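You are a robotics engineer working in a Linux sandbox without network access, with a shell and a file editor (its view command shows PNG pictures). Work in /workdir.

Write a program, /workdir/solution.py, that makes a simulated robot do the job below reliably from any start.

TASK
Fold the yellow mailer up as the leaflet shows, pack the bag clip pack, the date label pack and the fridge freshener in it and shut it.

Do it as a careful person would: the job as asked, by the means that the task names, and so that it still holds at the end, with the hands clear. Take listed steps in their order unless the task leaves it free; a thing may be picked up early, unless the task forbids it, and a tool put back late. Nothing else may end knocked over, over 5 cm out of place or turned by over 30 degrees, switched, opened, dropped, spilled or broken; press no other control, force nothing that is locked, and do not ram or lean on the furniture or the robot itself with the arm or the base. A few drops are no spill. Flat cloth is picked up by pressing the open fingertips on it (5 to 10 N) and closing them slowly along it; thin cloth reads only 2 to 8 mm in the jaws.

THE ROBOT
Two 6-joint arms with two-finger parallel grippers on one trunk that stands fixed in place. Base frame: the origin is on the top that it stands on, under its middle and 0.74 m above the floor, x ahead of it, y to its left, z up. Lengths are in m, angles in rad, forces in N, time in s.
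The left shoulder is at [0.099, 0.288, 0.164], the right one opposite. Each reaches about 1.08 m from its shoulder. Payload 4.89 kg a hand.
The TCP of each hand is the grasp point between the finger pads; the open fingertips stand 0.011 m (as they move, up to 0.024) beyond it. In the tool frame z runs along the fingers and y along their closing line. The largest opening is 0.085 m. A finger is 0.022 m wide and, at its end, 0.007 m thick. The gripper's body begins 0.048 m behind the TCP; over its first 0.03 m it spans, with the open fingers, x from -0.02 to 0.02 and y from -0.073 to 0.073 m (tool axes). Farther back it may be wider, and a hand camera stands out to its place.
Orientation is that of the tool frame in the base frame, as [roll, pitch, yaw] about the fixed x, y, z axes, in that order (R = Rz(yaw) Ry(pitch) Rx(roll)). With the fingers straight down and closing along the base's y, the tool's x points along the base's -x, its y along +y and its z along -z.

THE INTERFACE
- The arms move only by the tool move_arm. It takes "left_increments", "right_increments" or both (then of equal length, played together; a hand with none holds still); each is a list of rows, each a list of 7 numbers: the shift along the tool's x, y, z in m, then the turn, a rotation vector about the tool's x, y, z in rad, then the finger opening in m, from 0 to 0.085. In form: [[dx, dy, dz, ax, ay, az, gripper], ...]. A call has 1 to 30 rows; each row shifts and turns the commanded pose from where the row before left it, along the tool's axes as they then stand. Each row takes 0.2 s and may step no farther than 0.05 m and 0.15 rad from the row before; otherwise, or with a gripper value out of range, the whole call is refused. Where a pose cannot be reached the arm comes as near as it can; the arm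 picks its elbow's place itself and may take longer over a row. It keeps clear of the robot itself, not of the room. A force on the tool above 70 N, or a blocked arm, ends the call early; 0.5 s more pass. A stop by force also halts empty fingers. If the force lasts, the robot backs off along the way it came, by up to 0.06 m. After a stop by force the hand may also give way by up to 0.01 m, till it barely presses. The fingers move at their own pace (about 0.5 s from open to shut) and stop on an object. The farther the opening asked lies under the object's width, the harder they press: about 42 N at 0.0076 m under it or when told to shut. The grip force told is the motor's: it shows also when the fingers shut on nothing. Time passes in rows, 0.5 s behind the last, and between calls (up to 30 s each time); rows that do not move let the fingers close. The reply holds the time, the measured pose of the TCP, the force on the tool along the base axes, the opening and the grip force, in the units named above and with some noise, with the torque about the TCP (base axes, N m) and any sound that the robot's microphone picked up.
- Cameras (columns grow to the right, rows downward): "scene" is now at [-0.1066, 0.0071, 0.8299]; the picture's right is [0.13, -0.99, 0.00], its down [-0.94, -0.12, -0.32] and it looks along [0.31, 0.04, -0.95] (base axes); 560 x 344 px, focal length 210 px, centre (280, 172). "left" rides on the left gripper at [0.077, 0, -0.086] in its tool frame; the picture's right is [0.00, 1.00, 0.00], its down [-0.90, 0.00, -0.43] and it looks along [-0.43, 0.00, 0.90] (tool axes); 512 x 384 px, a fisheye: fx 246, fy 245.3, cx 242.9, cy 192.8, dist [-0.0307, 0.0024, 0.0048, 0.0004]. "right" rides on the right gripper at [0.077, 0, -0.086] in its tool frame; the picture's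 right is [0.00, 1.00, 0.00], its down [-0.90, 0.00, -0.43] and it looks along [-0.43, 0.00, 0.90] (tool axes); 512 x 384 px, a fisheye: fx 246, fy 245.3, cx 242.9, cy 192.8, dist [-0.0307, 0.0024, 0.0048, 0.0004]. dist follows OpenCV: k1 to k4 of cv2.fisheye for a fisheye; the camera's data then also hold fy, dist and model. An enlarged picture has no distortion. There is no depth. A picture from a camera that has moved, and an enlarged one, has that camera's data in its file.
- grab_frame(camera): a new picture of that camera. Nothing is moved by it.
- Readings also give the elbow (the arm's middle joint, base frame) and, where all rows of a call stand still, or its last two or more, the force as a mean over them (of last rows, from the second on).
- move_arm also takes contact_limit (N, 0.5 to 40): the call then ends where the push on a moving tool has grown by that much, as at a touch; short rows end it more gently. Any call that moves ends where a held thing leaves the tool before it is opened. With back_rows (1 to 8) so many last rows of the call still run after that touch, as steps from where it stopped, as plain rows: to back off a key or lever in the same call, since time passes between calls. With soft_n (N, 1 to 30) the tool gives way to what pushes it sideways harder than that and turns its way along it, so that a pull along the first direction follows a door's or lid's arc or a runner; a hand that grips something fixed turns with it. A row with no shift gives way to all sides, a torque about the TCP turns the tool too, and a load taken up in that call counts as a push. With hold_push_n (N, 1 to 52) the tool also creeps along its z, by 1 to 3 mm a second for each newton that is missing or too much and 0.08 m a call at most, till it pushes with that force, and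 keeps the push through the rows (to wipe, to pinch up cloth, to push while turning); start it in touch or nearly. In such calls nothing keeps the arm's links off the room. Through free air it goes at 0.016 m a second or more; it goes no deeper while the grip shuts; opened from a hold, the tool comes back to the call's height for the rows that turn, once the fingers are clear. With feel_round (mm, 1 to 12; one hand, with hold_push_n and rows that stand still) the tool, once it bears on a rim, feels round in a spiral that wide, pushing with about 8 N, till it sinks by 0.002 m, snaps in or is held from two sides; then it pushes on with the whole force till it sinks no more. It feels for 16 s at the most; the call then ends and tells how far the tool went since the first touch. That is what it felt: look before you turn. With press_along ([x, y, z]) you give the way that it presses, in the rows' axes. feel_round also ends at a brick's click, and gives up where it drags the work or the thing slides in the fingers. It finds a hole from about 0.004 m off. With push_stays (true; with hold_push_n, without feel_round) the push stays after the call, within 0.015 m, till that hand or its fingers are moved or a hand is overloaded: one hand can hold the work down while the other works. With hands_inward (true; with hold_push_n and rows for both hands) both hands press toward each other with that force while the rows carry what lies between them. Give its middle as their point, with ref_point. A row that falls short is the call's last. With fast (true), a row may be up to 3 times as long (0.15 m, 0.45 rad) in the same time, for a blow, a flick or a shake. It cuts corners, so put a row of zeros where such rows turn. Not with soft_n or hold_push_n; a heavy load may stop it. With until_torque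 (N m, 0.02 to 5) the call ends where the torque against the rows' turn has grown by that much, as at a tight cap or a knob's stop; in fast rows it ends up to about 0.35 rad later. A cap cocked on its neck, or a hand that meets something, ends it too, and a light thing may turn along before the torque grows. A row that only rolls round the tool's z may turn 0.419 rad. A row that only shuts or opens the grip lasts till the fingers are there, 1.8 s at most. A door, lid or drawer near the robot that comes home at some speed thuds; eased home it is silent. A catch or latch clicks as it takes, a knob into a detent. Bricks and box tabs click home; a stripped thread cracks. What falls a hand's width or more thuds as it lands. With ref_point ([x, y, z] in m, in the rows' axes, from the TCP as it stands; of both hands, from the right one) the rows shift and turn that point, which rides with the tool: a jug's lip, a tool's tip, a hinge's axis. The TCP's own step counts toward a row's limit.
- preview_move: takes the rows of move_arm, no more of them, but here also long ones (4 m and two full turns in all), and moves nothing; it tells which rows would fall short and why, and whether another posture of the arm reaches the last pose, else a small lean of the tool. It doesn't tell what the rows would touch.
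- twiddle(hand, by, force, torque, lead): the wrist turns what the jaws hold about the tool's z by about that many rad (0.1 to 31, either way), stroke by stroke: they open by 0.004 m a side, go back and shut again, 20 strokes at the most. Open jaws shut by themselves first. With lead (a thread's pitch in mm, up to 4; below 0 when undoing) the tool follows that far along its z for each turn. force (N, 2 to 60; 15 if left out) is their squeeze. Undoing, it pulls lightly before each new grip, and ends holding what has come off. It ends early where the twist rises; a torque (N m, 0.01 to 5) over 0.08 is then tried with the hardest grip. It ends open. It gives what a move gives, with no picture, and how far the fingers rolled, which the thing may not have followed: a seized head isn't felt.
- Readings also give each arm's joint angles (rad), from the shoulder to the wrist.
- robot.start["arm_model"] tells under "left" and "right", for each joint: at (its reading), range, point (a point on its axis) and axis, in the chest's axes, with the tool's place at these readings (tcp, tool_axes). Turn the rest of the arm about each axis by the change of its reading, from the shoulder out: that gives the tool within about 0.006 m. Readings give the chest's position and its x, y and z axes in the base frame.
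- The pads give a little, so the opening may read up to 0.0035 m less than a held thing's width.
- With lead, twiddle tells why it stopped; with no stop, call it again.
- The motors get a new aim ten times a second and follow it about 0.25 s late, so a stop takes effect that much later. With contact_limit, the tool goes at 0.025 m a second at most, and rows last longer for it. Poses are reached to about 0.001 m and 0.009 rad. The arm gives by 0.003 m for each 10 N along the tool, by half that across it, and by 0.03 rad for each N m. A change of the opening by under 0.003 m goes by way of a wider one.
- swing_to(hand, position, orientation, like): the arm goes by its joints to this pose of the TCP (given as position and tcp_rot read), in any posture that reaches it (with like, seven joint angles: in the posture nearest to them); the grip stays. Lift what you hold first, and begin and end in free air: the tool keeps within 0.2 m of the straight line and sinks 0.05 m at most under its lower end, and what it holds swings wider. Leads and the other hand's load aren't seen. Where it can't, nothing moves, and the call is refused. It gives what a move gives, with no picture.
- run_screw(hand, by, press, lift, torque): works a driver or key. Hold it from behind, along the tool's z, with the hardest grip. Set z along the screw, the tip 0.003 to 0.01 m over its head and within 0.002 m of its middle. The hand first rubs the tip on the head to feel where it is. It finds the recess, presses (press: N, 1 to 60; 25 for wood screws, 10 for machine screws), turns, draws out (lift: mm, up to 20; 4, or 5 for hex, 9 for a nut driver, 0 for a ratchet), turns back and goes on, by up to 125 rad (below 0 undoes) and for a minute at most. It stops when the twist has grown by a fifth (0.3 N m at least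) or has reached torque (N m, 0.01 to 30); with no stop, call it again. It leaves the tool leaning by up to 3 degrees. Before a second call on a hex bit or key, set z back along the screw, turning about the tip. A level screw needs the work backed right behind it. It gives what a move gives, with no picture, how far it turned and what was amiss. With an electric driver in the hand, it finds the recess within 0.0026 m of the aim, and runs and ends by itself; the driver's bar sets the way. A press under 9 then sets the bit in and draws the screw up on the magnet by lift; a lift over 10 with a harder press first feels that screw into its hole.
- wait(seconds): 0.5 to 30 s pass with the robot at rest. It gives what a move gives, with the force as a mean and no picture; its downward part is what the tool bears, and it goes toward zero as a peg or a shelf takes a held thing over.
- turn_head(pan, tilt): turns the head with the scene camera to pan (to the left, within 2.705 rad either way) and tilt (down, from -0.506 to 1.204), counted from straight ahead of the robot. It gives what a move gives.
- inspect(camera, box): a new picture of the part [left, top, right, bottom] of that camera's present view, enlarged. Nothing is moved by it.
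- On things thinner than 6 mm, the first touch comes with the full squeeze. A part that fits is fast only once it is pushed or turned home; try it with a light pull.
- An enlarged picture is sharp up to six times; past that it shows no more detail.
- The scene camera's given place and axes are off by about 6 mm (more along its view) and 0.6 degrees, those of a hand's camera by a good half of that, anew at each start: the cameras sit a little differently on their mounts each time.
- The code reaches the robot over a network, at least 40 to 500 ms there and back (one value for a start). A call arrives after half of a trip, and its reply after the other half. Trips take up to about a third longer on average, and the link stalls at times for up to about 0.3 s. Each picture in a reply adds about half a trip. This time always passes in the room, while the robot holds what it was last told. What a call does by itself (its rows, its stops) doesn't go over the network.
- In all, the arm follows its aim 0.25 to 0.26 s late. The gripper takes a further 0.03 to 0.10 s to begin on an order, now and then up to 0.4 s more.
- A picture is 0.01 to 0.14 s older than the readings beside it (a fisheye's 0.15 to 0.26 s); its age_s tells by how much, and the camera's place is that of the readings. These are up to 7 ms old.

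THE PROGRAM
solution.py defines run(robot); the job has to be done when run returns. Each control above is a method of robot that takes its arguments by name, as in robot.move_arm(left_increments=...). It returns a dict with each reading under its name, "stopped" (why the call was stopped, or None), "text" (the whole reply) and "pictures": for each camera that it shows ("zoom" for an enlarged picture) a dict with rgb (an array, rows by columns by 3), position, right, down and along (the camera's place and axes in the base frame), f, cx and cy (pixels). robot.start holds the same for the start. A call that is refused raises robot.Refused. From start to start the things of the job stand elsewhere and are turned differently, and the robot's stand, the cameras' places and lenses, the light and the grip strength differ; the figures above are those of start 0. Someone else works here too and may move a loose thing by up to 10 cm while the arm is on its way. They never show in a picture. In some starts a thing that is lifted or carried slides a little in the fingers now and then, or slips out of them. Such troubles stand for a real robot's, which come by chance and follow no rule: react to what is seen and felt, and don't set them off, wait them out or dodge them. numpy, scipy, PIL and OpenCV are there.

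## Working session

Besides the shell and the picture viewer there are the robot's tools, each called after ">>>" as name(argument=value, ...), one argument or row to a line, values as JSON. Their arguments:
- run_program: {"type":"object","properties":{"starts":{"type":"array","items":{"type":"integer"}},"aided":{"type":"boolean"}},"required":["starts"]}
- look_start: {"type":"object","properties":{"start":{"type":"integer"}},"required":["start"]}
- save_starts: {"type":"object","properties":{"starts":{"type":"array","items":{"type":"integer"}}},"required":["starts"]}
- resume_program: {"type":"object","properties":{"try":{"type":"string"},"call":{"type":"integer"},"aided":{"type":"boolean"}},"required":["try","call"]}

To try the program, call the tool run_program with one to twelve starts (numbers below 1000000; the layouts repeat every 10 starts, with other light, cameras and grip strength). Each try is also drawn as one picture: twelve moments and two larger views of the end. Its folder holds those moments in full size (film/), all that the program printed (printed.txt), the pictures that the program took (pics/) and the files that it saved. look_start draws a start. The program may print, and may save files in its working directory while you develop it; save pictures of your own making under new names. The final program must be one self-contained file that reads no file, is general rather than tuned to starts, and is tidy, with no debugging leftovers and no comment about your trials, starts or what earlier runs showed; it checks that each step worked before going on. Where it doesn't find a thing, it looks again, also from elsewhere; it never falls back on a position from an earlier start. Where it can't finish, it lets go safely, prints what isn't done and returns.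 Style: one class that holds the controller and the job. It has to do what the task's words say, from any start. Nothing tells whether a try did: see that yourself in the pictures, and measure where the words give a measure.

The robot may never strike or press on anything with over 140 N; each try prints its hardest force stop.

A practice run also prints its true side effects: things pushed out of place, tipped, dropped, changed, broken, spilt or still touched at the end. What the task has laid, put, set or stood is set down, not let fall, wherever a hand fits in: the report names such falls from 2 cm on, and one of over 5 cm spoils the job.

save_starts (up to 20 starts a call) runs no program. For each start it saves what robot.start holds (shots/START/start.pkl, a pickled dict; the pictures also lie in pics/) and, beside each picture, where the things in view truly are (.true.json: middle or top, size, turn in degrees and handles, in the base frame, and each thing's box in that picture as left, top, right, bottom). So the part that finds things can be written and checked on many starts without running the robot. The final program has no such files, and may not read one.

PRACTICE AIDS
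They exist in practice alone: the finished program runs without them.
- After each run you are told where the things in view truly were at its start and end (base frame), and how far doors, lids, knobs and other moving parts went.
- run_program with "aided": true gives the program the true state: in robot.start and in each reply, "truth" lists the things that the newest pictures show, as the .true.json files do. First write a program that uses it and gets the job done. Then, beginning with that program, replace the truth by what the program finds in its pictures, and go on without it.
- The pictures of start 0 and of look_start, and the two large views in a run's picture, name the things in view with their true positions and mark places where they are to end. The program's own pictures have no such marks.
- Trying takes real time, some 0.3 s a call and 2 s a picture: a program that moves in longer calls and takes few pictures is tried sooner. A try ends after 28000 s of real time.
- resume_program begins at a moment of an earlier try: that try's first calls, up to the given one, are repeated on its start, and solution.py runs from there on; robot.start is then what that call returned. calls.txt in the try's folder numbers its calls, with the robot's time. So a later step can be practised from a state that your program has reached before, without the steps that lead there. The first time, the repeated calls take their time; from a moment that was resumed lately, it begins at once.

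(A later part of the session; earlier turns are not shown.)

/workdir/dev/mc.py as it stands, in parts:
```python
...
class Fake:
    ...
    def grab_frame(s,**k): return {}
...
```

>>> run_program(
  starts=[1090,2191,3292,4393,5494,6595,7696,8797,9898,10999],
)

```text
start 1090: the program ran to its end; ended at 1128 s after 564 calls; force stops 0; side effects: none; picture: runs/091_start1090/film.png
truly, at the start (base frame, m): yellow mailer middle [0.229, 0.067, 0.002], turned 110.0 degrees; bag clip pack middle [0.227, -0.279, 0.009], turned 176.0 degrees; yellow mailer inside top [0.226, 0.066, 0.003], turned 110.0 degrees; date label pack middle [0.047, -0.17, 0.008], turned 105.0 degrees; fridge freshener middle [0.195, 0.426, 0.009], turned 147.0 degrees; yellow mailer left front ear middle [0.358, -0.019, 0.002], turned to -0.0 degrees (shut 90.0, open 0.0); yellow mailer left inner wall middle [0.304, -0.139, 0.002], turned to 0.0 degrees (shut 90.0, open 0.0); yellow mailer left wall top middle [0.291, -0.102, 0.002], turned to 0.0 degrees (shut 90.0, open 0.0); yellow mailer left outer wall middle [0.277, -0.065, 0.002], turned to -0.0 degrees (shut 90.0, open 0.0); yellow mailer front wall middle [0.316, 0.099, 0.002], turned to -0.0 degrees (shut 90.0, open 0.0); yellow mailer right front ear middle [0.273, 0.216, 0.002], turned to -0.0 degrees (shut 90.0, open 0.0)
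truly, at the end (base frame, m): yellow mailer middle [0.24, 0.0, 0.002], turned -91.0 degrees
truly, parts that move: yellow mailer left front ear turns from 90 (shut) to 0 (open) degrees: -0 at the start, -44.2 to 153.4 on the way, 89.5 at the end; yellow mailer left inner wall turns from 90 (shut) to 0 (open) degrees: 0 at the start, 0 to 133 on the way, 98.7 at the end; yellow mailer left wall top turns from 90 (shut) to 0 (open) degrees: 0 at the start, -1 to 82 on the way, 80.6 at the end; yellow mailer left outer wall turns from 90 (shut) to 0 (open) degrees: -0 at the start, -1.8 to 90.4 on the way, 89.7 at the end; yellow mailer front wall turns from 90 (shut) to 0 (open) degrees: -0 at the start, -0 to 151.6 on the way, 89.2 at the end; yellow mailer right front ear turns from 90 (shut) to 0 (open) degrees: -0 at the start, -44.2 to 151.9 on the way, 89.5 at the end; yellow mailer left lid wing turns from 90 (shut) to 0 (open) degrees: 0 at the start, -0.1 to 171.9 on the way, 91.3 at the end; yellow mailer tuck flap turns from 90 (shut) to 0 (open) degrees: -0 at the start, -1.2 to 125.3 on the way, 89.9 at the end
The mailer is folded, packed and shut.

start 2191: the program ran to its end; ended at 974 s after 563 calls; force stops 1, the hardest at 70 N; side effects: none; picture: runs/091_start2191/film.png
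truly, at the start (base frame, m): yellow mailer middle [0.169, 0.082, 0.002], turned 64.0 degrees; bag clip pack middle [0.133, -0.245, 0.009], turned 42.0 degrees; yellow mailer inside top [0.165, 0.084, 0.003], turned 64.0 degrees; date label pack middle [0.261, -0.181, 0.008], turned 174.0 degrees; fridge freshener middle [0.259, 0.446, 0.009], turned -126.0 degrees; yellow mailer front wall middle [0.253, 0.042, 0.002], turned to -0.0 degrees (shut 90.0, open 0.0); yellow mailer right front ear middle [0.306, 0.155, 0.002], turned to -0.0 degrees (shut 90.0, open 0.0); yellow mailer left front ear middle [0.198, -0.071, 0.002], turned to -0.0 degrees (shut 90.0, open 0.0)
truly, at the end (base frame, m): yellow mailer middle [0.237, 0.006, 0.002], turned -92.0 degrees
truly, parts that move: yellow mailer front wall turns from 90 (shut) to 0 (open) degrees: -0 at the start, -0 to 150.8 on the way, 89.2 at the end; yellow mailer right front ear turns from 90 (shut) to 0 (open) degrees: -0 at the start, -40.5 to 153.6 on the way, 89.5 at the end; yellow mailer left front ear turns from 90 (shut) to 0 (open) degrees: -0 at the start, -40.5 to 151.3 on the way, 89.5 at the end; yellow mailer right inner wall turns from 90 (shut) to 0 (open) degrees: 0 at the start, -0.1 to 136.4 on the way, 95.1 at the end; yellow mailer right wall top turns from 90 (shut) to 0 (open) degrees: 0 at the start, -0.7 to 86 on the way, 84.3 at the end; yellow mailer left wall top turns from 90 (shut) to 0 (open) degrees: 0 at the start, -1.1 to 83.5 on the way, 79.9 at the end; yellow mailer left inner wall turns from 90 (shut) to 0 (open) degrees: 0 at the start, 0 to 131.9 on the way, 99.4 at the end; yellow mailer left outer wall turns from 90 (shut) to 0 (open) degrees: -0 at the start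, -1.3 to 90.7 on the way, 89.7 at the end
The mailer is folded, packed and shut.

start 3292: the program ran to its end; ended at 1065 s after 550 calls; force stops 0; side effects: none; picture: runs/091_start3292/film.png
truly, at the start (base frame, m): yellow mailer middle [0.201, -0.021, 0.002], turned 77.0 degrees; bag clip pack middle [0.32, -0.263, 0.009], turned 91.0 degrees; yellow mailer inside top [0.197, -0.02, 0.003], turned 77.0 degrees; date label pack middle [0.007, -0.228, 0.008], turned 171.0 degrees; fridge freshener middle [0.165, 0.285, 0.009], turned -110.0 degrees; yellow mailer right front ear middle [0.319, 0.08, 0.002], turned to -0.0 degrees (shut 90.0, open 0.0); yellow mailer front wall middle [0.292, -0.042, 0.002], turned to -0.0 degrees (shut 90.0, open 0.0)
truly, at the end (base frame, m): 
truly, parts that move: yellow mailer right front ear turns from 90 (shut) to 0 (open) degrees: -0 at the start, -41.6 to 154.6 on the way, 89.5 at the end; yellow mailer front wall turns from 90 (shut) to 0 (open) degrees: -0 at the start, -0 to 151 on the way, 89.2 at the end; yellow mailer left lid wing turns from 90 (shut) to 0 (open) degrees: 0 at the start, -0.5 to 166.7 on the way, 89.2 at the end; yellow mailer left back ear turns from 90 (shut) to 0 (open) degrees: 0 at the start, -12.1 to 152.7 on the way, 89.5 at the end; yellow mailer left inner wall turns from 90 (shut) to 0 (open) degrees: 0 at the start, -0.1 to 131.1 on the way, 94.1 at the end; yellow mailer left wall top turns from 90 (shut) to 0 (open) degrees: 0 at the start, -1.1 to 86.9 on the way, 85.3 at the end; yellow mailer left outer wall turns from 90 (shut) to 0 (open) degrees: -0 at the start, -0.3 to 90.5 on the way, 89.6 at the end; yellow mailer lid turns from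 90 (shut) to 0 (open) degrees: -0 at the start, -34 to 90.3 on the way, 90.2 at the end
The mailer is folded, packed and shut.

start 4393: the program ran to its end; ended at 1057 s after 542 calls; force stops 1, the hardest at 70 N; side effects: none; picture: runs/091_start4393/film.png
truly, at the start (base frame, m): yellow mailer middle [0.232, 0.069, 0.002], turned 76.0 degrees; bag clip pack middle [0.182, -0.338, 0.009], turned -71.0 degrees; yellow mailer inside top [0.228, 0.07, 0.003], turned 76.0 degrees; date label pack middle [0.053, -0.198, 0.008], turned -74.0 degrees; fridge freshener middle [0.287, 0.451, 0.009], turned 50.0 degrees; yellow mailer left front ear middle [0.291, -0.074, 0.002], turned to -0.0 degrees (shut 90.0, open 0.0); yellow mailer front wall middle [0.322, 0.047, 0.002], turned to -0.0 degrees (shut 90.0, open 0.0); yellow mailer left wall top middle [0.189, -0.106, 0.002], turned to 0.0 degrees (shut 90.0, open 0.0); yellow mailer left outer wall middle [0.198, -0.067, 0.002], turned to -0.0 degrees (shut 90.0, open 0.0); yellow mailer left inner wall middle [0.18, -0.144, 0.002], turned to 0.0 degrees (shut 90.0, open 0.0)
truly, at the end (base frame, m): 
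truly, parts that move: yellow mailer left front ear turns from 90 (shut) to 0 (open) degrees: -0 at the start, -40.4 to 152.8 on the way, 89.5 at the end; yellow mailer front wall turns from 90 (shut) to 0 (open) degrees: -0 at the start, -0 to 150.8 on the way, 88.5 at the end; yellow mailer left wall top turns from 90 (shut) to 0 (open) degrees: 0 at the start, -1 to 84.9 on the way, 79.8 at the end; yellow mailer left outer wall turns from 90 (shut) to 0 (open) degrees: -0 at the start, -2.3 to 90.5 on the way, 89.7 at the end; yellow mailer left inner wall turns from 90 (shut) to 0 (open) degrees: 0 at the start, 0 to 134 on the way, 99.5 at the end; yellow mailer right inner wall turns from 90 (shut) to 0 (open) degrees: 0 at the start, -0.1 to 136.9 on the way, 95.2 at the end; yellow mailer right wall top turns from 90 (shut) to 0 (open) degrees: 0 at the start, -0.7 to 85.5 on the way, 84.2 at the end; yellow mailer left back ear turns from 90 (shut) to 0 (open) degrees: 0 at the start, -12 to 151.3 on the way, 89.5 at the end
The mailer is folded, packed and shut.

start 5494: the program ran to its end; ended at 1227 s after 578 calls; force stops 0; side effects: none; picture: runs/091_start5494/film.png
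truly, at the start (base frame, m): yellow mailer middle [0.188, 0.16, 0.002], turned 107.0 degrees; bag clip pack middle [0.087, -0.101, 0.009], turned 25.0 degrees; yellow mailer inside top [0.184, 0.159, 0.003], turned 107.0 degrees; date label pack middle [0.105, -0.245, 0.008], turned -137.0 degrees; fridge freshener middle [0.279, 0.497, 0.009], turned 130.0 degrees; yellow mailer left front ear middle [0.313, 0.068, 0.002], turned to -0.0 degrees (shut 90.0, open 0.0); yellow mailer left inner wall middle [0.254, -0.049, 0.002], turned to 0.0 degrees (shut 90.0, open 0.0); yellow mailer left wall top middle [0.242, -0.011, 0.002], turned to 0.0 degrees (shut 90.0, open 0.0); yellow mailer left outer wall middle [0.23, 0.027, 0.002], turned to -0.0 degrees (shut 90.0, open 0.0); yellow mailer front wall middle [0.277, 0.188, 0.002], turned to -0.0 degrees (shut 90.0, open 0.0); yellow mailer right front ear middle [0.238, 0.307, 0.002], turned to -0.0 degrees (shut 90.0, open 0.0); yellow mailer left back ear middle [0.138, 0.013, 0.002], turned to 0.0 degrees (shut 90.0, open 0.0)
truly, at the end (base frame, m): 
truly, parts that move: yellow mailer left front ear turns from 90 (shut) to 0 (open) degrees: -0 at the start, -46.6 to 153 on the way, 89.5 at the end; yellow mailer left inner wall turns from 90 (shut) to 0 (open) degrees: 0 at the start, 0 to 137 on the way, 97.5 at the end; yellow mailer left wall top turns from 90 (shut) to 0 (open) degrees: 0 at the start, -0.9 to 86.5 on the way, 81.8 at the end; yellow mailer left outer wall turns from 90 (shut) to 0 (open) degrees: -0 at the start, -0.5 to 90.5 on the way, 89.7 at the end; yellow mailer front wall turns from 90 (shut) to 0 (open) degrees: -0 at the start, -0 to 151.9 on the way, 89.2 at the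 end; yellow mailer right front ear turns from 90 (shut) to 0 (open) degrees: -0 at the start, -46.6 to 152.5 on the way, 89.5 at the end; yellow mailer left back ear turns from 90 (shut) to 0 (open) degrees: 0 at the start, -11.9 to 153.1 on the way, 89.5 at the end; yellow mailer left lid wing turns from 90 (shut) to 0 (open) degrees: 0 at the start, 0 to 170.9 on the way, 90.2 at the end
The mailer is folded, packed and shut.

start 6595: the program ran to its end; ended at 891 s after 504 calls; force stops 0; side effects: none; picture: runs/091_start6595/film.png
truly, at the start (base frame, m): yellow mailer middle [0.193, -0.019, 0.002], turned -72.0 degrees; bag clip pack middle [0.088, 0.272, 0.009], turned -177.0 degrees; yellow mailer inside top [0.197, -0.018, 0.003], turned -72.0 degrees; date label pack middle [0.251, 0.233, 0.008], turned -133.0 degrees; fridge freshener middle [0.109, -0.266, 0.009], turned -61.0 degrees; yellow mailer right lid wing middle [0.405, -0.077, 0.002], turned to 0.0 degrees (shut 90.0, open 0.0); yellow mailer right back ear middle [0.318, -0.111, 0.002], turned to 0.0 degrees (shut 90.0, open 0.0); yellow mailer tuck flap middle [0.453, 0.063, 0.002], turned to -0.0 degrees (shut 90.0, open 0.0); mailer leaflet middle [0.427, -0.448, 0.133], turned -101.0 degrees; yellow mailer lid middle [0.369, 0.037, 0.002], turned to -0.0 degrees (shut 90.0, open 0.0); yellow mailer left lid wing middle [0.333, 0.15, 0.002], turned to 0.0 degrees (shut 90.0, open 0.0); yellow mailer right inner wall middle [0.26, -0.228, 0.002], turned to 0.0 degrees (shut 90.0, open 0.0); yellow mailer right wall top middle [0.248, -0.19, 0.002], turned to 0.0 degrees (shut 90.0, open 0.0); yellow mailer back wall middle [0.282, 0.009, 0.002], turned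 to -0.0 degrees (shut 90.0, open 0.0); yellow mailer right outer wall middle [0.236, -0.152, 0.002], turned to -0.0 degrees (shut 90.0, open 0.0)
truly, at the end (base frame, m): mailer leaflet middle [0.427, -0.448, 0.133], turned -101.0 degrees
truly, parts that move: yellow mailer right lid wing turns from 90 (shut) to 0 (open) degrees: 0 at the start, 0 to 167.1 on the way, 89.2 at the end; yellow mailer right back ear turns from 90 (shut) to 0 (open) degrees: 0 at the start, -11.3 to 152.7 on the way, 89.5 at the end; yellow mailer tuck flap turns from 90 (shut) to 0 (open) degrees: -0 at the start, -0.5 to 113.6 on the way, 89.9 at the end; yellow mailer lid turns from 90 (shut) to 0 (open) degrees: -0 at the start, -36.4 to 89.8 on the way, 89.7 at the end; yellow mailer left lid wing turns from 90 (shut) to 0 (open) degrees: 0 at the start, -21.8 to 170.1 on the way, 89.2 at the end; yellow mailer right inner wall turns from 90 (shut) to 0 (open) degrees: 0 at the start, 0 to 132.8 on the way, 99.6 at the end; yellow mailer right wall top turns from 90 (shut) to 0 (open) degrees: 0 at the start, -0.8 to 81.7 on the way, 79.8 at the end; yellow mailer back wall turns from 90 (shut) to 0 (open) degrees: -0 at the start, -0.1 to 143.1 on the way, 91 at the end
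The mailer is folded, packed and shut.

start 7696: the program ran to its end; ended at 963 s after 532 calls; force stops 0; side effects: none; picture: runs/091_start7696/film.png
truly, at the start (base frame, m): yellow mailer middle [0.17, -0.064, 0.002], turned -115.0 degrees; bag clip pack middle [0.002, 0.188, 0.009], turned -103.0 degrees; yellow mailer inside top [0.173, -0.065, 0.003], turned -115.0 degrees; date label pack middle [0.151, 0.232, 0.008], turned -128.0 degrees; fridge freshener middle [0.231, -0.327, 0.009], turned -81.0 degrees; yellow mailer left lid wing middle [0.387, -0.033, 0.002], turned to 0.0 degrees (shut 90.0, open 0.0); mailer leaflet middle [0.469, -0.49, 0.133], turned -102.0 degrees; yellow mailer tuck flap middle [0.416, -0.179, 0.002], turned to -0.0 degrees (shut 90.0, open 0.0); yellow mailer left back ear middle [0.305, 0.011, 0.002], turned to 0.0 degrees (shut 90.0, open 0.0); yellow mailer left inner wall middle [0.262, 0.135, 0.002], turned to 0.0 degrees (shut 90.0, open 0.0); yellow mailer lid middle [0.337, -0.142, 0.002], turned to -0.0 degrees (shut 90.0, open 0.0); yellow mailer right lid wing middle [0.286, -0.249, 0.002], turned to 0.0 degrees (shut 90.0, open 0.0); yellow mailer left wall top middle [0.246, 0.099, 0.002], turned to 0.0 degrees (shut 90.0, open 0.0); yellow mailer left outer wall middle [0.229, 0.063, 0.002], turned to -0.0 degrees (shut 90.0, open 0.0); yellow mailer back wall middle [0.254, -0.103, 0.002], turned to -0.0 degrees (shut 90.0, open 0.0); yellow mailer right back ear middle [0.2, -0.216, 0.002], turned to 0.0 degrees (shut 90.0, open 0.0)
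truly, at the end (base frame, m): mailer leaflet middle [0.476, -0.489, 0.133], turned -104.0 degrees
truly, parts that move: yellow mailer left lid wing turns from 90 (shut) to 0 (open) degrees: 0 at the start, -22.5 to 162.6 on the way, 89.2 at the end; yellow mailer tuck flap turns from 90 (shut) to 0 (open) degrees: -0 at the start, -1.3 to 112.8 on the way, 89.6 at the end; yellow mailer left back ear turns from 90 (shut) to 0 (open) degrees: 0 at the start, -11.5 to 157.5 on the way, 89.5 at the end; yellow mailer left inner wall turns from 90 (shut) to 0 (open) degrees: 0 at the start, 0 to 137.1 on the way, 95.8 at the end; yellow mailer lid turns from 90 (shut) to 0 (open) degrees: -0 at the start, -39.3 to 90.1 on the way, 90.1 at the end; yellow mailer right lid wing turns from 90 (shut) to 0 (open) degrees: 0 at the start, 0 to 171.9 on the way, 89.2 at the end; yellow mailer left wall top turns from 90 (shut) to 0 (open) degrees: 0 at the start, -0.6 to 85.3 on the way, 83.6 at the end; yellow mailer left outer wall turns from 90 (shut) to 0 (open) degrees: -0 at the start, -0.1 to 90.5 on the way, 89.6 at the end
The mailer is folded, packed and shut.

start 8797: the program ran to its end; ended at 1130 s after 594 calls; force stops 2, the hardest at 72 N; side effects: none; picture: runs/091_start8797/film.png
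truly, at the start (base frame, m): yellow mailer middle [0.038, -0.175, 0.002], turned -93.0 degrees; bag clip pack middle [0.198, 0.066, 0.009], turned -108.0 degrees; yellow mailer inside top [0.042, -0.175, 0.003], turned -93.0 degrees; date label pack middle [0.177, 0.257, 0.008], turned 135.0 degrees; fridge freshener middle [-0.013, -0.657, 0.009], turned -106.0 degrees; mailer leaflet middle [0.343, -0.623, 0.133], turned -104.0 degrees; yellow mailer tuck flap middle [0.309, -0.191, 0.002], turned to -0.0 degrees (shut 90.0, open 0.0); yellow mailer left lid wing middle [0.228, -0.067, 0.002], turned to 0.0 degrees (shut 90.0, open 0.0); yellow mailer lid middle [0.222, -0.186, 0.002], turned to -0.0 degrees (shut 90.0, open 0.0); yellow mailer right lid wing middle [0.214, -0.305, 0.002], turned to 0.0 degrees (shut 90.0, open 0.0); yellow mailer left back ear middle [0.137, -0.055, 0.002], turned to 0.0 degrees (shut 90.0, open 0.0)
truly, at the end (base frame, m): yellow mailer middle [0.191, 0.002, 0.002], turned -85.0 degrees; mailer leaflet middle [0.343, -0.623, 0.133], turned -104.0 degrees
truly, parts that move: yellow mailer tuck flap turns from 90 (shut) to 0 (open) degrees: -0 at the start, -0.9 to 104.5 on the way, 89.2 at the end; yellow mailer left lid wing turns from 90 (shut) to 0 (open) degrees: 0 at the start, -22.1 to 172 on the way, 89.4 at the end; yellow mailer lid turns from 90 (shut) to 0 (open) degrees: -0 at the start, -35.7 to 90.1 on the way, 90.1 at the end; yellow mailer right lid wing turns from 90 (shut) to 0 (open) degrees: 0 at the start, 0 to 172 on the way, 90.2 at the end; yellow mailer left back ear turns from 90 (shut) to 0 (open) degrees: 0 at the start, -9.9 to 159.2 on the way, 89.5 at the end; yellow mailer left inner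 wall turns from 90 (shut) to 0 (open) degrees: 0 at the start, 0 to 136.4 on the way, 94.8 at the end; yellow mailer left wall top turns from 90 (shut) to 0 (open) degrees: 0 at the start, -1.1 to 87.6 on the way, 84.6 at the end; yellow mailer left outer wall turns from 90 (shut) to 0 (open) degrees: -0 at the start, -0.1 to 90.5 on the way, 89.6 at the end
The mailer is folded, packed and shut.

start 9898: the program ran to its end; ended at 995 s after 531 calls; force stops 0; side effects: none; picture: runs/091_start9898/film.png
truly, at the start (base frame, m): yellow mailer middle [0.179, -0.065, 0.002], turned -111.0 degrees; bag clip pack middle [0.041, 0.141, 0.009], turned -61.0 degrees; yellow mailer inside top [0.183, -0.067, 0.003], turned -111.0 degrees; date label pack middle [0.154, 0.31, 0.008], turned -151.0 degrees; fridge freshener middle [0.196, -0.426, 0.009], turned 176.0 degrees; mailer leaflet middle [0.444, -0.553, 0.133], turned -101.0 degrees; yellow mailer tuck flap middle [0.433, -0.165, 0.002], turned to -0.0 degrees (shut 90.0, open 0.0); yellow mailer right lid wing middle [0.307, -0.243, 0.002], turned to 0.0 degrees (shut 90.0, open 0.0); yellow mailer lid middle [0.351, -0.133, 0.002], turned to -0.0 degrees (shut 90.0, open 0.0); yellow mailer left lid wing middle [0.394, -0.022, 0.002], turned to 0.0 degrees (shut 90.0, open 0.0); yellow mailer right back ear middle [0.219, -0.215, 0.002], turned to 0.0 degrees (shut 90.0, open 0.0); yellow mailer left back ear middle [0.31, 0.018, 0.002], turned to 0.0 degrees (shut 90.0, open 0.0); yellow mailer back wall middle [0.266, -0.099, 0.002], turned to -0.0 degrees (shut 90.0, open 0.0); yellow mailer left inner wall middle [0.259, 0.139, 0.002], turned to 0.0 degrees (shut 90.0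, open 0.0); yellow mailer left wall top middle [0.245, 0.102, 0.002], turned to 0.0 degrees (shut 90.0, open 0.0); yellow mailer left outer wall middle [0.23, 0.065, 0.002], turned to -0.0 degrees (shut 90.0, open 0.0)
truly, at the end (base frame, m): mailer leaflet middle [0.444, -0.553, 0.133], turned -101.0 degrees
truly, parts that move: yellow mailer tuck flap turns from 90 (shut) to 0 (open) degrees: -0 at the start, -0.2 to 117.8 on the way, 88.8 at the end; yellow mailer right lid wing turns from 90 (shut) to 0 (open) degrees: 0 at the start, 0 to 166.8 on the way, 89.2 at the end; yellow mailer lid turns from 90 (shut) to 0 (open) degrees: -0 at the start, -34.6 to 90.9 on the way, 90.8 at the end; yellow mailer left lid wing turns from 90 (shut) to 0 (open) degrees: 0 at the start, -22.8 to 169.5 on the way, 89.2 at the end; yellow mailer right back ear turns from 90 (shut) to 0 (open) degrees: 0 at the start, -12.8 to 151.7 on the way, 89.5 at the end; yellow mailer left back ear turns from 90 (shut) to 0 (open) degrees: 0 at the start, -12.8 to 154.8 on the way, 89.5 at the end; yellow mailer back wall turns from 90 (shut) to 0 (open) degrees: -0 at the start, -0.1 to 144 on the way, 91 at the end; yellow mailer left inner wall turns from 90 (shut) to 0 (open) degrees: 0 at the start, -0.1 to 137.3 on the way, 100.4 at the end
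The mailer is folded, packed and shut.

start 10999: the program ran to its end; ended at 1070 s after 540 calls; force stops 0; side effects: none; picture: runs/091_start10999/film.png
truly, at the start (base frame, m): yellow mailer middle [0.202, -0.008, 0.002], turned 101.0 degrees; bag clip pack middle [0.078, -0.279, 0.009], turned 113.0 degrees; yellow mailer inside top [0.198, -0.009, 0.003], turned 101.0 degrees; date label pack middle [0.217, -0.343, 0.008], turned 121.0 degrees; fridge freshener middle [0.183, 0.369, 0.009], turned 88.0 degrees; yellow mailer front wall middle [0.293, 0.009, 0.002], turned to -0.0 degrees (shut 90.0, open 0.0); yellow mailer right front ear middle [0.269, 0.132, 0.002], turned to -0.0 degrees (shut 90.0, open 0.0)
truly, at the end (base frame, m): 
truly, parts that move: yellow mailer front wall turns from 90 (shut) to 0 (open) degrees: -0 at the start, -0 to 150.5 on the way, 89 at the end; yellow mailer right front ear turns from 90 (shut) to 0 (open) degrees: -0 at the start, -39.4 to 155.2 on the way, 89.5 at the end; yellow mailer left inner wall turns from 90 (shut) to 0 (open) degrees: 0 at the start, 0 to 131.7 on the way, 97.1 at the end; yellow mailer left wall top turns from 90 (shut) to 0 (open) degrees: 0 at the start, -0.8 to 85.6 on the way, 82.3 at the end; yellow mailer left outer wall turns from 90 (shut) to 0 (open) degrees: -0 at the start, -2.8 to 90.4 on the way, 89.7 at the end; yellow mailer left back ear turns from 90 (shut) to 0 (open) degrees: 0 at the start, -11.7 to 152.2 on the way, 89.5 at the end; yellow mailer left front ear turns from 90 (shut) to 0 (open) degrees: -0 at the start, -39.4 to 154.5 on the way, 89.5 at the end; yellow mailer left lid wing turns from 90 (shut) to 0 (open) degrees: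 0 at the start, -0.6 to 170.7 on the way, 89.2 at the end
The mailer is folded, packed and shut.
```

```bash
cd /workdir && cp solution.py final_091.py && cat dev/ends.py; ls runs/091_start7696 runs/091_start7696/film; cat > /tmp/q4.py <<'E'
import glob,cv2,numpy as np,sys
rows=[]
for r in sorted(glob.glob('/workdir/runs/%s_*'%sys.argv[1]),key=lambda r:int(r.split('start')[1])%10):
    f=cv2.imread(r+'/film.png'); end=f[604:996,0:640]; end=cv2.resize(end[80:300,170:470],(300,220))
    z=sorted(glob.glob(r+'/pics/*zoom.png'),key=lambda p:int(p.split('/')[-1].split('_')[0]))
    a=cv2.resize(cv2.imread(z[-7]),(300,200)); cv2.putText(a,r.split('start')[1],(2,18),0,0.7,(255,0,255),2)
    rows.append(np.vstack([a,end]))
rows+=[np.zeros_like(rows[0])]*(-len(rows)%5)
cv2.imwrite('/workdir/pics/a.png',np.vstack([np.hstack(rows[i:i+5]) for i in range(0,len(rows),5)]))
E
python3 /tmp/q4.py 091
```

```text
"""last scene close-ups: before the lid is folded, and at the end"""
import sys,glob,json,cv2,numpy as np
run=sys.argv[1]; cols=[]
for d in sorted(glob.glob('/workdir/runs/%s_start*'%run)):
    f=sorted(glob.glob(d+'/film/*.png'))[-1]; im=cv2.imread(f); h,w=im.shape[:2]
    z=sorted(glob.glob(d+'/pics/*zoom*.png'))
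    row=[]
    for p in [z[i] for i in map(int,sys.argv[2:])]:
        a=cv2.imread(p); s=min(250/a.shape[1],200/a.shape[0]); a=cv2.resize(a,None,fx=s,fy=s,interpolation=cv2.INTER_AREA); b=np.zeros((200,250,3),np.uint8); b[:a.shape[0],:a.shape[1]]=a; row.append(b)
    c=np.concatenate(row,0); cv2.putText(c,d.split('start')[-1],(4,20),0,.7,(255,0,255),2); cols.append(c)
while len(cols)%5: cols.append(cols[0]*0)
cv2.imwrite('/workdir/pics/a.png',np.concatenate([np.concatenate(cols[i:i+5],1) for i in range(0,len(cols),5)],0))
runs/091_start7696:
calls.txt
film
film.png
pics
printed.txt
solution.py

runs/091_start7696/film:
00_0s.png
01_40s.png
02_80s.png
03_104s.png
04_151s.png
05_224s.png
06_316s.png
07_447s.png
08_619s.png
09_724s.png
10_853s.png
11_963s.png
```

View /workdir/pics/a.png

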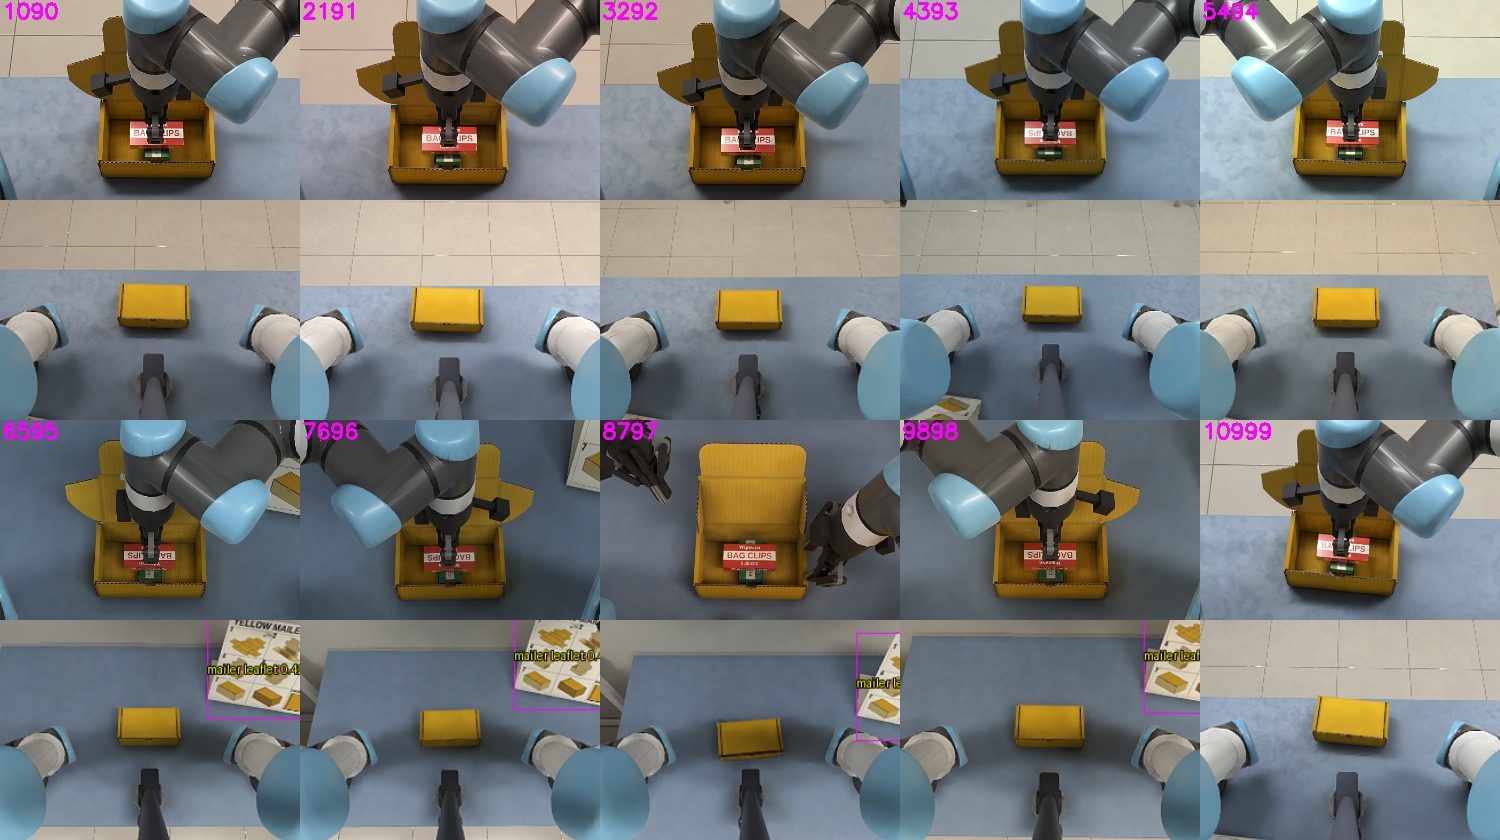

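```bash
cd /workdir && cat > /tmp/q5.py <<'E'
import glob,cv2,numpy as np
for run in ('091_start7696','089_start86'):
    F=sorted(glob.glob('/workdir/runs/%s/film/*.png'%run)); ims=[cv2.imread(f) for f in F]; print(ims[0].shape)
    ref=ims[-1]; h,w=ref.shape[:2]; s=w/640
    for box in ((425,100,470,135),(520,120,560,158)):
        x0,y0,x1,y1=[int(v*s) for v in box]; T=ref[y0:y1,x0:x1]; o=[]
        for f,im in zip(F,ims):
            A=cv2.resize(im[y0-10:y1+10,x0-10:x1+10],None,fx=4,fy=4,interpolation=cv2.INTER_CUBIC); r=cv2.matchTemplate(A,cv2.resize(T,None,fx=4,fy=4,interpolation=cv2.INTER_CUBIC),cv2.TM_CCOEFF_NORMED); _,m,_,p=cv2.minMaxLoc(r)
            o.append('%s:%s'%(f.split('_')[-1][:-4],(p[0]/4-10,p[1]/4-10) if m>.85 else '-'))
        print(run,*o)
z=sorted(glob.glob('/workdir/runs/091_start8797/pics/*zoom.png'),key=lambda p:int(p.split('/')[-1].split('_')[0]))
ims=[]
for p in z[-9:]:
    a=cv2.resize(cv2.imread(p),(400,280)); cv2.putText(a,p.split('/')[-1],(2,18),0,0.7,(255,0,255),2); ims.append(a)
cv2.imwrite('/workdir/pics/a.png',np.vstack([np.hstack(ims[i:i+3]) for i in (0,3,6)]))
E
python3 /tmp/q5.py; grep -v "s \(move_arm\|grab_frame\|inspect\)$" runs/091_start8797/calls.txt | head; tail -60 runs/091_start8797/calls.txt | tr '\n' ';'
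```

```text
(400, 640, 3)
091_start7696 0s:- 40s:(0.5, 2.0) 80s:- 104s:(0.5, 1.5) 151s:- 224s:- 316s:(0.5, 1.5) 447s:(0.5, 1.25) 619s:- 724s:- 853s:(0.0, 0.0) 963s:(0.0, 0.0)
091_start7696 0s:- 40s:(1.5, -1.0) 80s:(3.25, -3.25) 104s:(2.25, -2.0) 151s:- 224s:- 316s:- 447s:- 619s:(1.25, -0.75) 724s:- 853s:(0.5, -0.5) 963s:(0.0, 0.0)
(400, 640, 3)
089_start86 0s:- 38s:(0.5, 1.0) 67s:- 109s:- 163s:(0.0, 0.0) 231s:- 293s:- 411s:- 571s:- 743s:(0.0, 0.0) 829s:(0.0, 0.0) 930s:(0.0, 0.0)
089_start86 0s:- 38s:(0.25, 0.25) 67s:- 109s:- 163s:(0.0, 0.0) 231s:- 293s:- 411s:- 571s:- 743s:(0.0, 0.0) 829s:- 930s:(0.0, 0.0)
1 1.4 s turn_head
535 999.2 s move_arm;536 1006.0 s move_arm;537 1008.8 s move_arm;538 1009.1 s inspect;539 1009.5 s grab_frame;540 1010.0 s grab_frame;541 1015.8 s move_arm;542 1018.2 s move_arm;543 1019.4 s move_arm;544 1023.4 s move_arm;545 1025.5 s move_arm;546 1027.3 s move_arm;547 1028.5 s move_arm;548 1028.8 s inspect;549 1029.3 s grab_frame;550 1029.8 s grab_frame;551 1037.5 s move_arm;552 1039.5 s move_arm;553 1046.3 s move_arm;554 1051.5 s move_arm;555 1053.0 s move_arm;556 1054.0 s move_arm;557 1055.3 s move_arm;558 1056.8 s move_arm;559 1057.8 s move_arm;560 1059.2 s move_arm;561 1059.5 s inspect;562 1060.0 s grab_frame;563 1060.5 s grab_frame;564 1066.4 s move_arm;565 1066.7 s grab_frame;566 1068.7 s inspect;567 1069.2 s grab_frame;568 1069.7 s grab_frame;569 1074.1 s move_arm;570 1075.7 s move_arm;571 1076.0 s inspect;572 1076.5 s grab_frame;573 1077.0 s grab_frame;574 1080.4 s move_arm;575 1081.9 s move_arm;576 1087.4 s move_arm;577 1091.6 s move_arm;578 1091.9 s inspect;579 1092.4 s grab_frame;580 1092.9 s grab_frame;581 1096.2 s move_arm;582 1103.0 s move_arm;583 1105.2 s move_arm;584 1106.1 s move_arm;585 1107.1 s move_arm;586 1110.7 s move_arm;587 1115.9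 s move_arm;588 1116.9 s move_arm;589 1118.3 s move_arm;590 1118.6 s inspect;591 1119.1 s grab_frame;592 1119.6 s grab_frame;593 1125.0 s move_arm;594 1129.7 s move_arm;
```

View /workdir/pics/a.png

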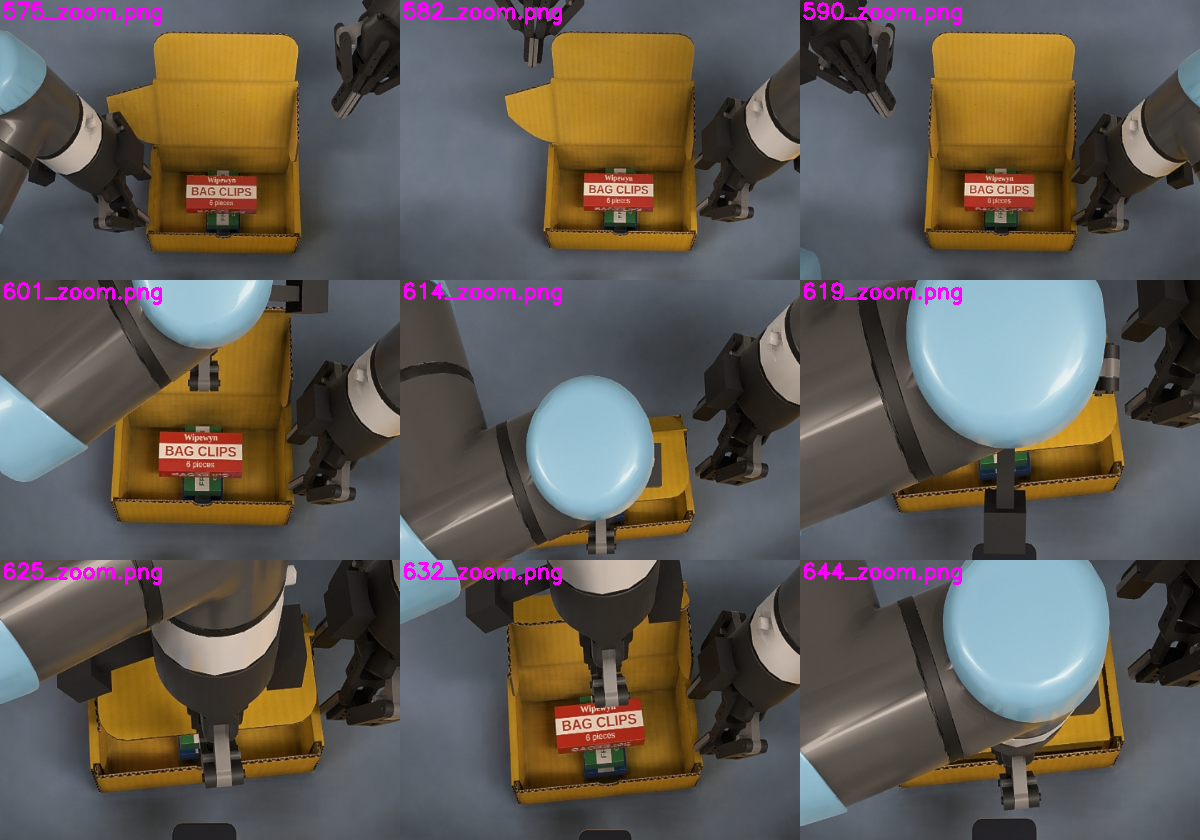

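View /workdir/runs/091_start8797/film.png

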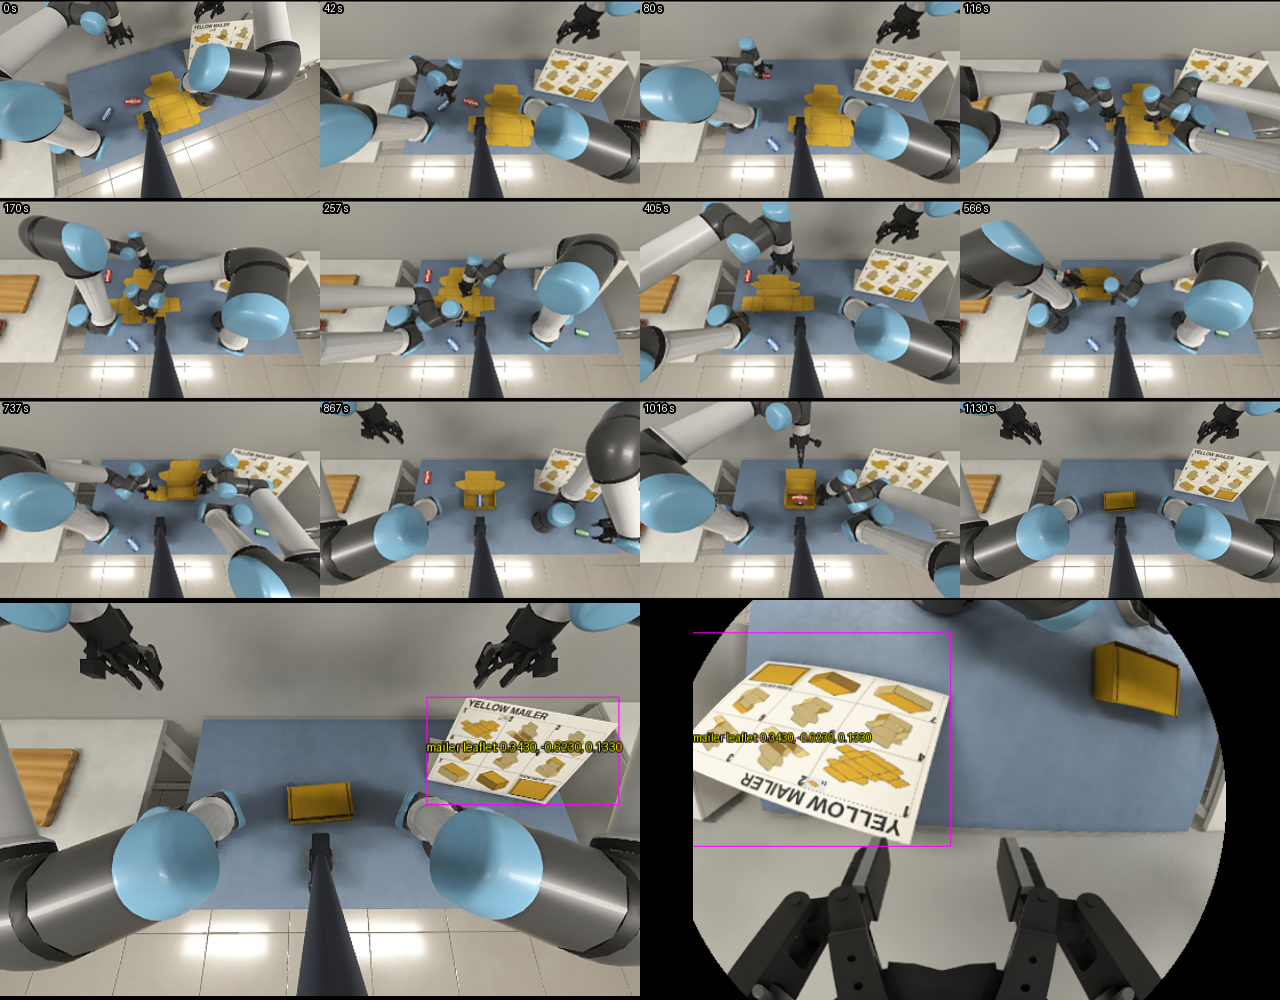

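```bash
cd /workdir && ls runs/091_start8797/film; python3 - <<'E'
import cv2,numpy as np,glob
o=[]
for r in ('091_start8797','091_start9898'):
    f=cv2.imread('/workdir/runs/%s/film.png'%r)
    a=f[760:850,265:385] if r.endswith('7') else f[755:845,265:385]
    b=f[630:735,1070:1210]
    z=sorted(glob.glob('/workdir/runs/%s/pics/*'%r+'.png'),key=lambda p:int(p.split('/')[-1].split('_')[0]))[-3:]
    row=[cv2.resize(x,(400,300),interpolation=cv2.INTER_CUBIC) for x in [a,b]+[cv2.imread(p) for p in z[1:]]]
    o.append(np.clip(np.hstack(row)*1.25,0,255).astype(np.uint8))
cv2.imwrite('/workdir/pics/a.png',np.vstack(o))
E
```

```text
00_0s.png
01_42s.png
02_80s.png
03_116s.png
04_170s.png
05_257s.png
06_405s.png
07_566s.png
08_737s.png
09_867s.png
10_1016s.png
11_1130s.png
```

View /workdir/pics/a.png

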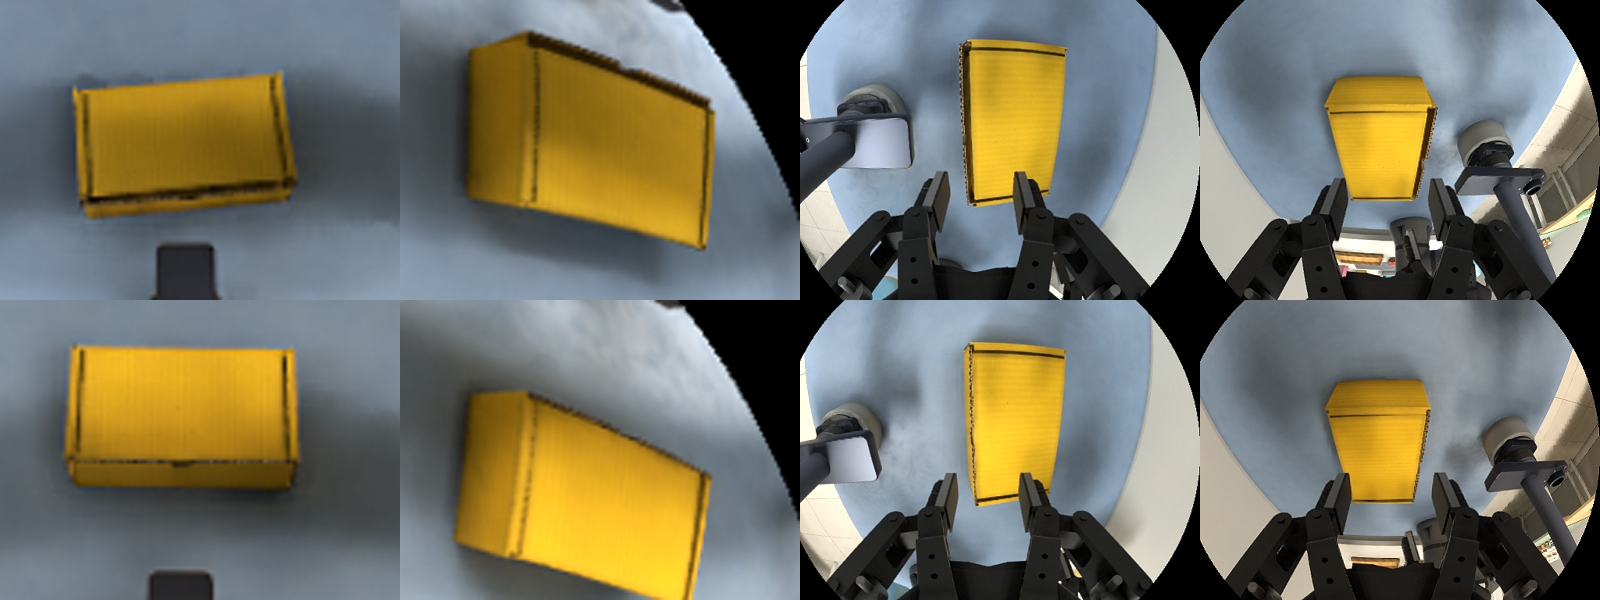

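```bash
cd /workdir && cat > solution.py <<'E'
def run(robot):
    T={}
    for c in ('left','right','scene'):
        for t in robot.grab_frame(camera=c).get('truth',[]): T[t['name']]=t
    for t in robot.start.get('truth',[]): T.setdefault(t['name'],t)
    print(robot.start['text'][-600:])
    print({n[14:]:t.get('now') for n,t in T.items()})
E
```

```text
(no output)
```

>>> resume_program(
  try="091_start8797",
  call=589,
  aided=true,
)

```text
start 8797: the program ran to its end; ended at 1120 s after 3 calls; force stops 2, the hardest at 72 N; side effects: none; picture: runs/092_start8797/film.png
truly, at the start (base frame, m): yellow mailer middle [0.038, -0.175, 0.002], turned -93.0 degrees; bag clip pack middle [0.198, 0.066, 0.009], turned -108.0 degrees; yellow mailer inside top [0.042, -0.175, 0.003], turned -93.0 degrees; date label pack middle [0.177, 0.257, 0.008], turned 135.0 degrees; fridge freshener middle [-0.013, -0.657, 0.009], turned -106.0 degrees; mailer leaflet middle [0.343, -0.623, 0.133], turned -104.0 degrees; yellow mailer tuck flap middle [0.309, -0.191, 0.002], turned to -0.0 degrees (shut 90.0, open 0.0); yellow mailer left lid wing middle [0.228, -0.067, 0.002], turned to 0.0 degrees (shut 90.0, open 0.0); yellow mailer lid middle [0.222, -0.186, 0.002], turned to -0.0 degrees (shut 90.0, open 0.0); yellow mailer right lid wing middle [0.214, -0.305, 0.002], turned to 0.0 degrees (shut 90.0, open 0.0); yellow mailer left back ear middle [0.137, -0.055, 0.002], turned to 0.0 degrees (shut 90.0, open 0.0)
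truly, at the end (base frame, m): yellow mailer middle [0.191, 0.002, 0.002], turned -85.0 degrees; yellow mailer right wall top middle [0.2, -0.098, 0.075], turned to 83.6 degrees (shut 90.0, open 0.0); yellow mailer lid middle [0.192, 0.002, 0.073], turned to 90.1 degrees (shut 90.0, open 0.0); yellow mailer tuck flap middle [0.137, -0.003, 0.039], turned to 89.2 degrees (shut 90.0, open 0.0); yellow mailer front wall middle [0.131, -0.004, 0.038], turned to 83.4 degrees (shut 90.0, open 0.0); yellow mailer right lid wing middle [0.201, -0.09, 0.046], turned to 90.2 degrees (shut 90.0, open 0.0); yellow mailer right inner wall middle [0.2, -0.094, 0.039], turned to 95.8 degrees (shut 90.0, open 0.0); yellow mailer right outer wall middle [0.201, -0.102, 0.038], turned to 89.7 degrees (shut 90.0, open 0.0); yellow mailer right front ear middle [0.165, -0.101, 0.039], turned to 89.5 degrees (shut 90.0, open 0.0); yellow mailer left wall top middle [0.182, 0.101, 0.075], turned to 84.6 degrees (shut 90.0, open 0.0); yellow mailer left front ear middle [0.147, 0.098, 0.039], turned to 89.5 degrees (shut 90.0, open 0.0); yellow mailer left lid wing middle [0.184, 0.094, 0.046], turned to 89.4 degrees (shut 90.0, open 0.0); yellow mailer left inner wall middle [0.183, 0.098, 0.039], turned to 94.8 degrees (shut 90.0, open 0.0); yellow mailer back wall middle [0.247, 0.007, 0.038], turned to 91.0 degrees (shut 90.0, open 0.0); yellow mailer left outer wall middle [0.182, 0.105, 0.038], turned to 89.6 degrees (shut 90.0, open 0.0)
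truly, parts that move: yellow mailer tuck flap turns from 90 (shut) to 0 (open) degrees: -0 at the start, -0.9 to 104.5 on the way, 89.2 at the end; yellow mailer left lid wing turns from 90 (shut) to 0 (open) degrees: 0 at the start, -22.1 to 172 on the way, 89.4 at the end; yellow mailer lid turns from 90 (shut) to 0 (open) degrees: -0 at the start, -35.7 to 90.1 on the way, 90.1 at the end; yellow mailer right lid wing turns from 90 (shut) to 0 (open) degrees: 0 at the start, 0 to 172 on the way, 90.2 at the end; yellow mailer left back ear turns from 90 (shut) to 0 (open) degrees: 0 at the start, -9.9 to 159.2 on the way, 89.5 at the end; yellow mailer left inner wall turns from 90 (shut) to 0 (open) degrees: 0 at the start, 0 to 136.4 on the way, 94.8 at the end; yellow mailer left wall top turns from 90 (shut) to 0 (open) degrees: 0 at the start, -1.1 to 87.6 on the way, 84.6 at the end; yellow mailer left outer wall turns from 90 (shut) to 0 (open) degrees: -0 at the start, -0.1 to 90.5 on the way, 89.6 at the end
61, 1.772, -0.272]
left_elbow: [0.0362, 0.4609, 0.5862]
right_position: [0.1897, -0.1109, 0.1959]
right_tcp_rot: [3.136, 0.372, -1.477]
right_wrist_force: [-0.6, 0.1, 0.0]
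right_moment: [-0.03, -0.03, 0.0]
right_gripper_width: 0.0564
right_grip_force: 0.2
right_joint angles: [0.473, -0.641, 0.0, 2.461, 1.96, 1.225, -1.168]
right_elbow: [-0.1671, -0.5318, 0.5041]
right joints allow a turn about the tool's z of: [4.189, -1.745]
chest position: [-0.0, 0.0001, 0.1639]
chest axes: [[1.0, 0.0, 0.0], [0.0, 1.0, 0.0], [0.0, 0.0, 1.0]]
head pan, tilt: [0.002, 1.201]
stops so far: 2, the hardest at 72 N
{'': None, 'inside': None, 'k': None, 'er': None, 'right wall top': 83.6, 'lid': 90.1, 'tuck flap': 89.2, 'front wall': 83.4, 'right lid wing': 90.2, 'right inner wall': 95.8, 'right outer wall': 89.7, 'right front ear': 89.5, 'left wall top': 84.6, 'right back ear': 89.5, 'left front ear': 89.5, 'left lid wing': 89.4, 'left inner wall': 94.8, 'back wall': 91.0, 'left outer wall': 89.6}
```

```bash
cd /workdir && cp final_091.py solution.py
```

```text
(no output)
```

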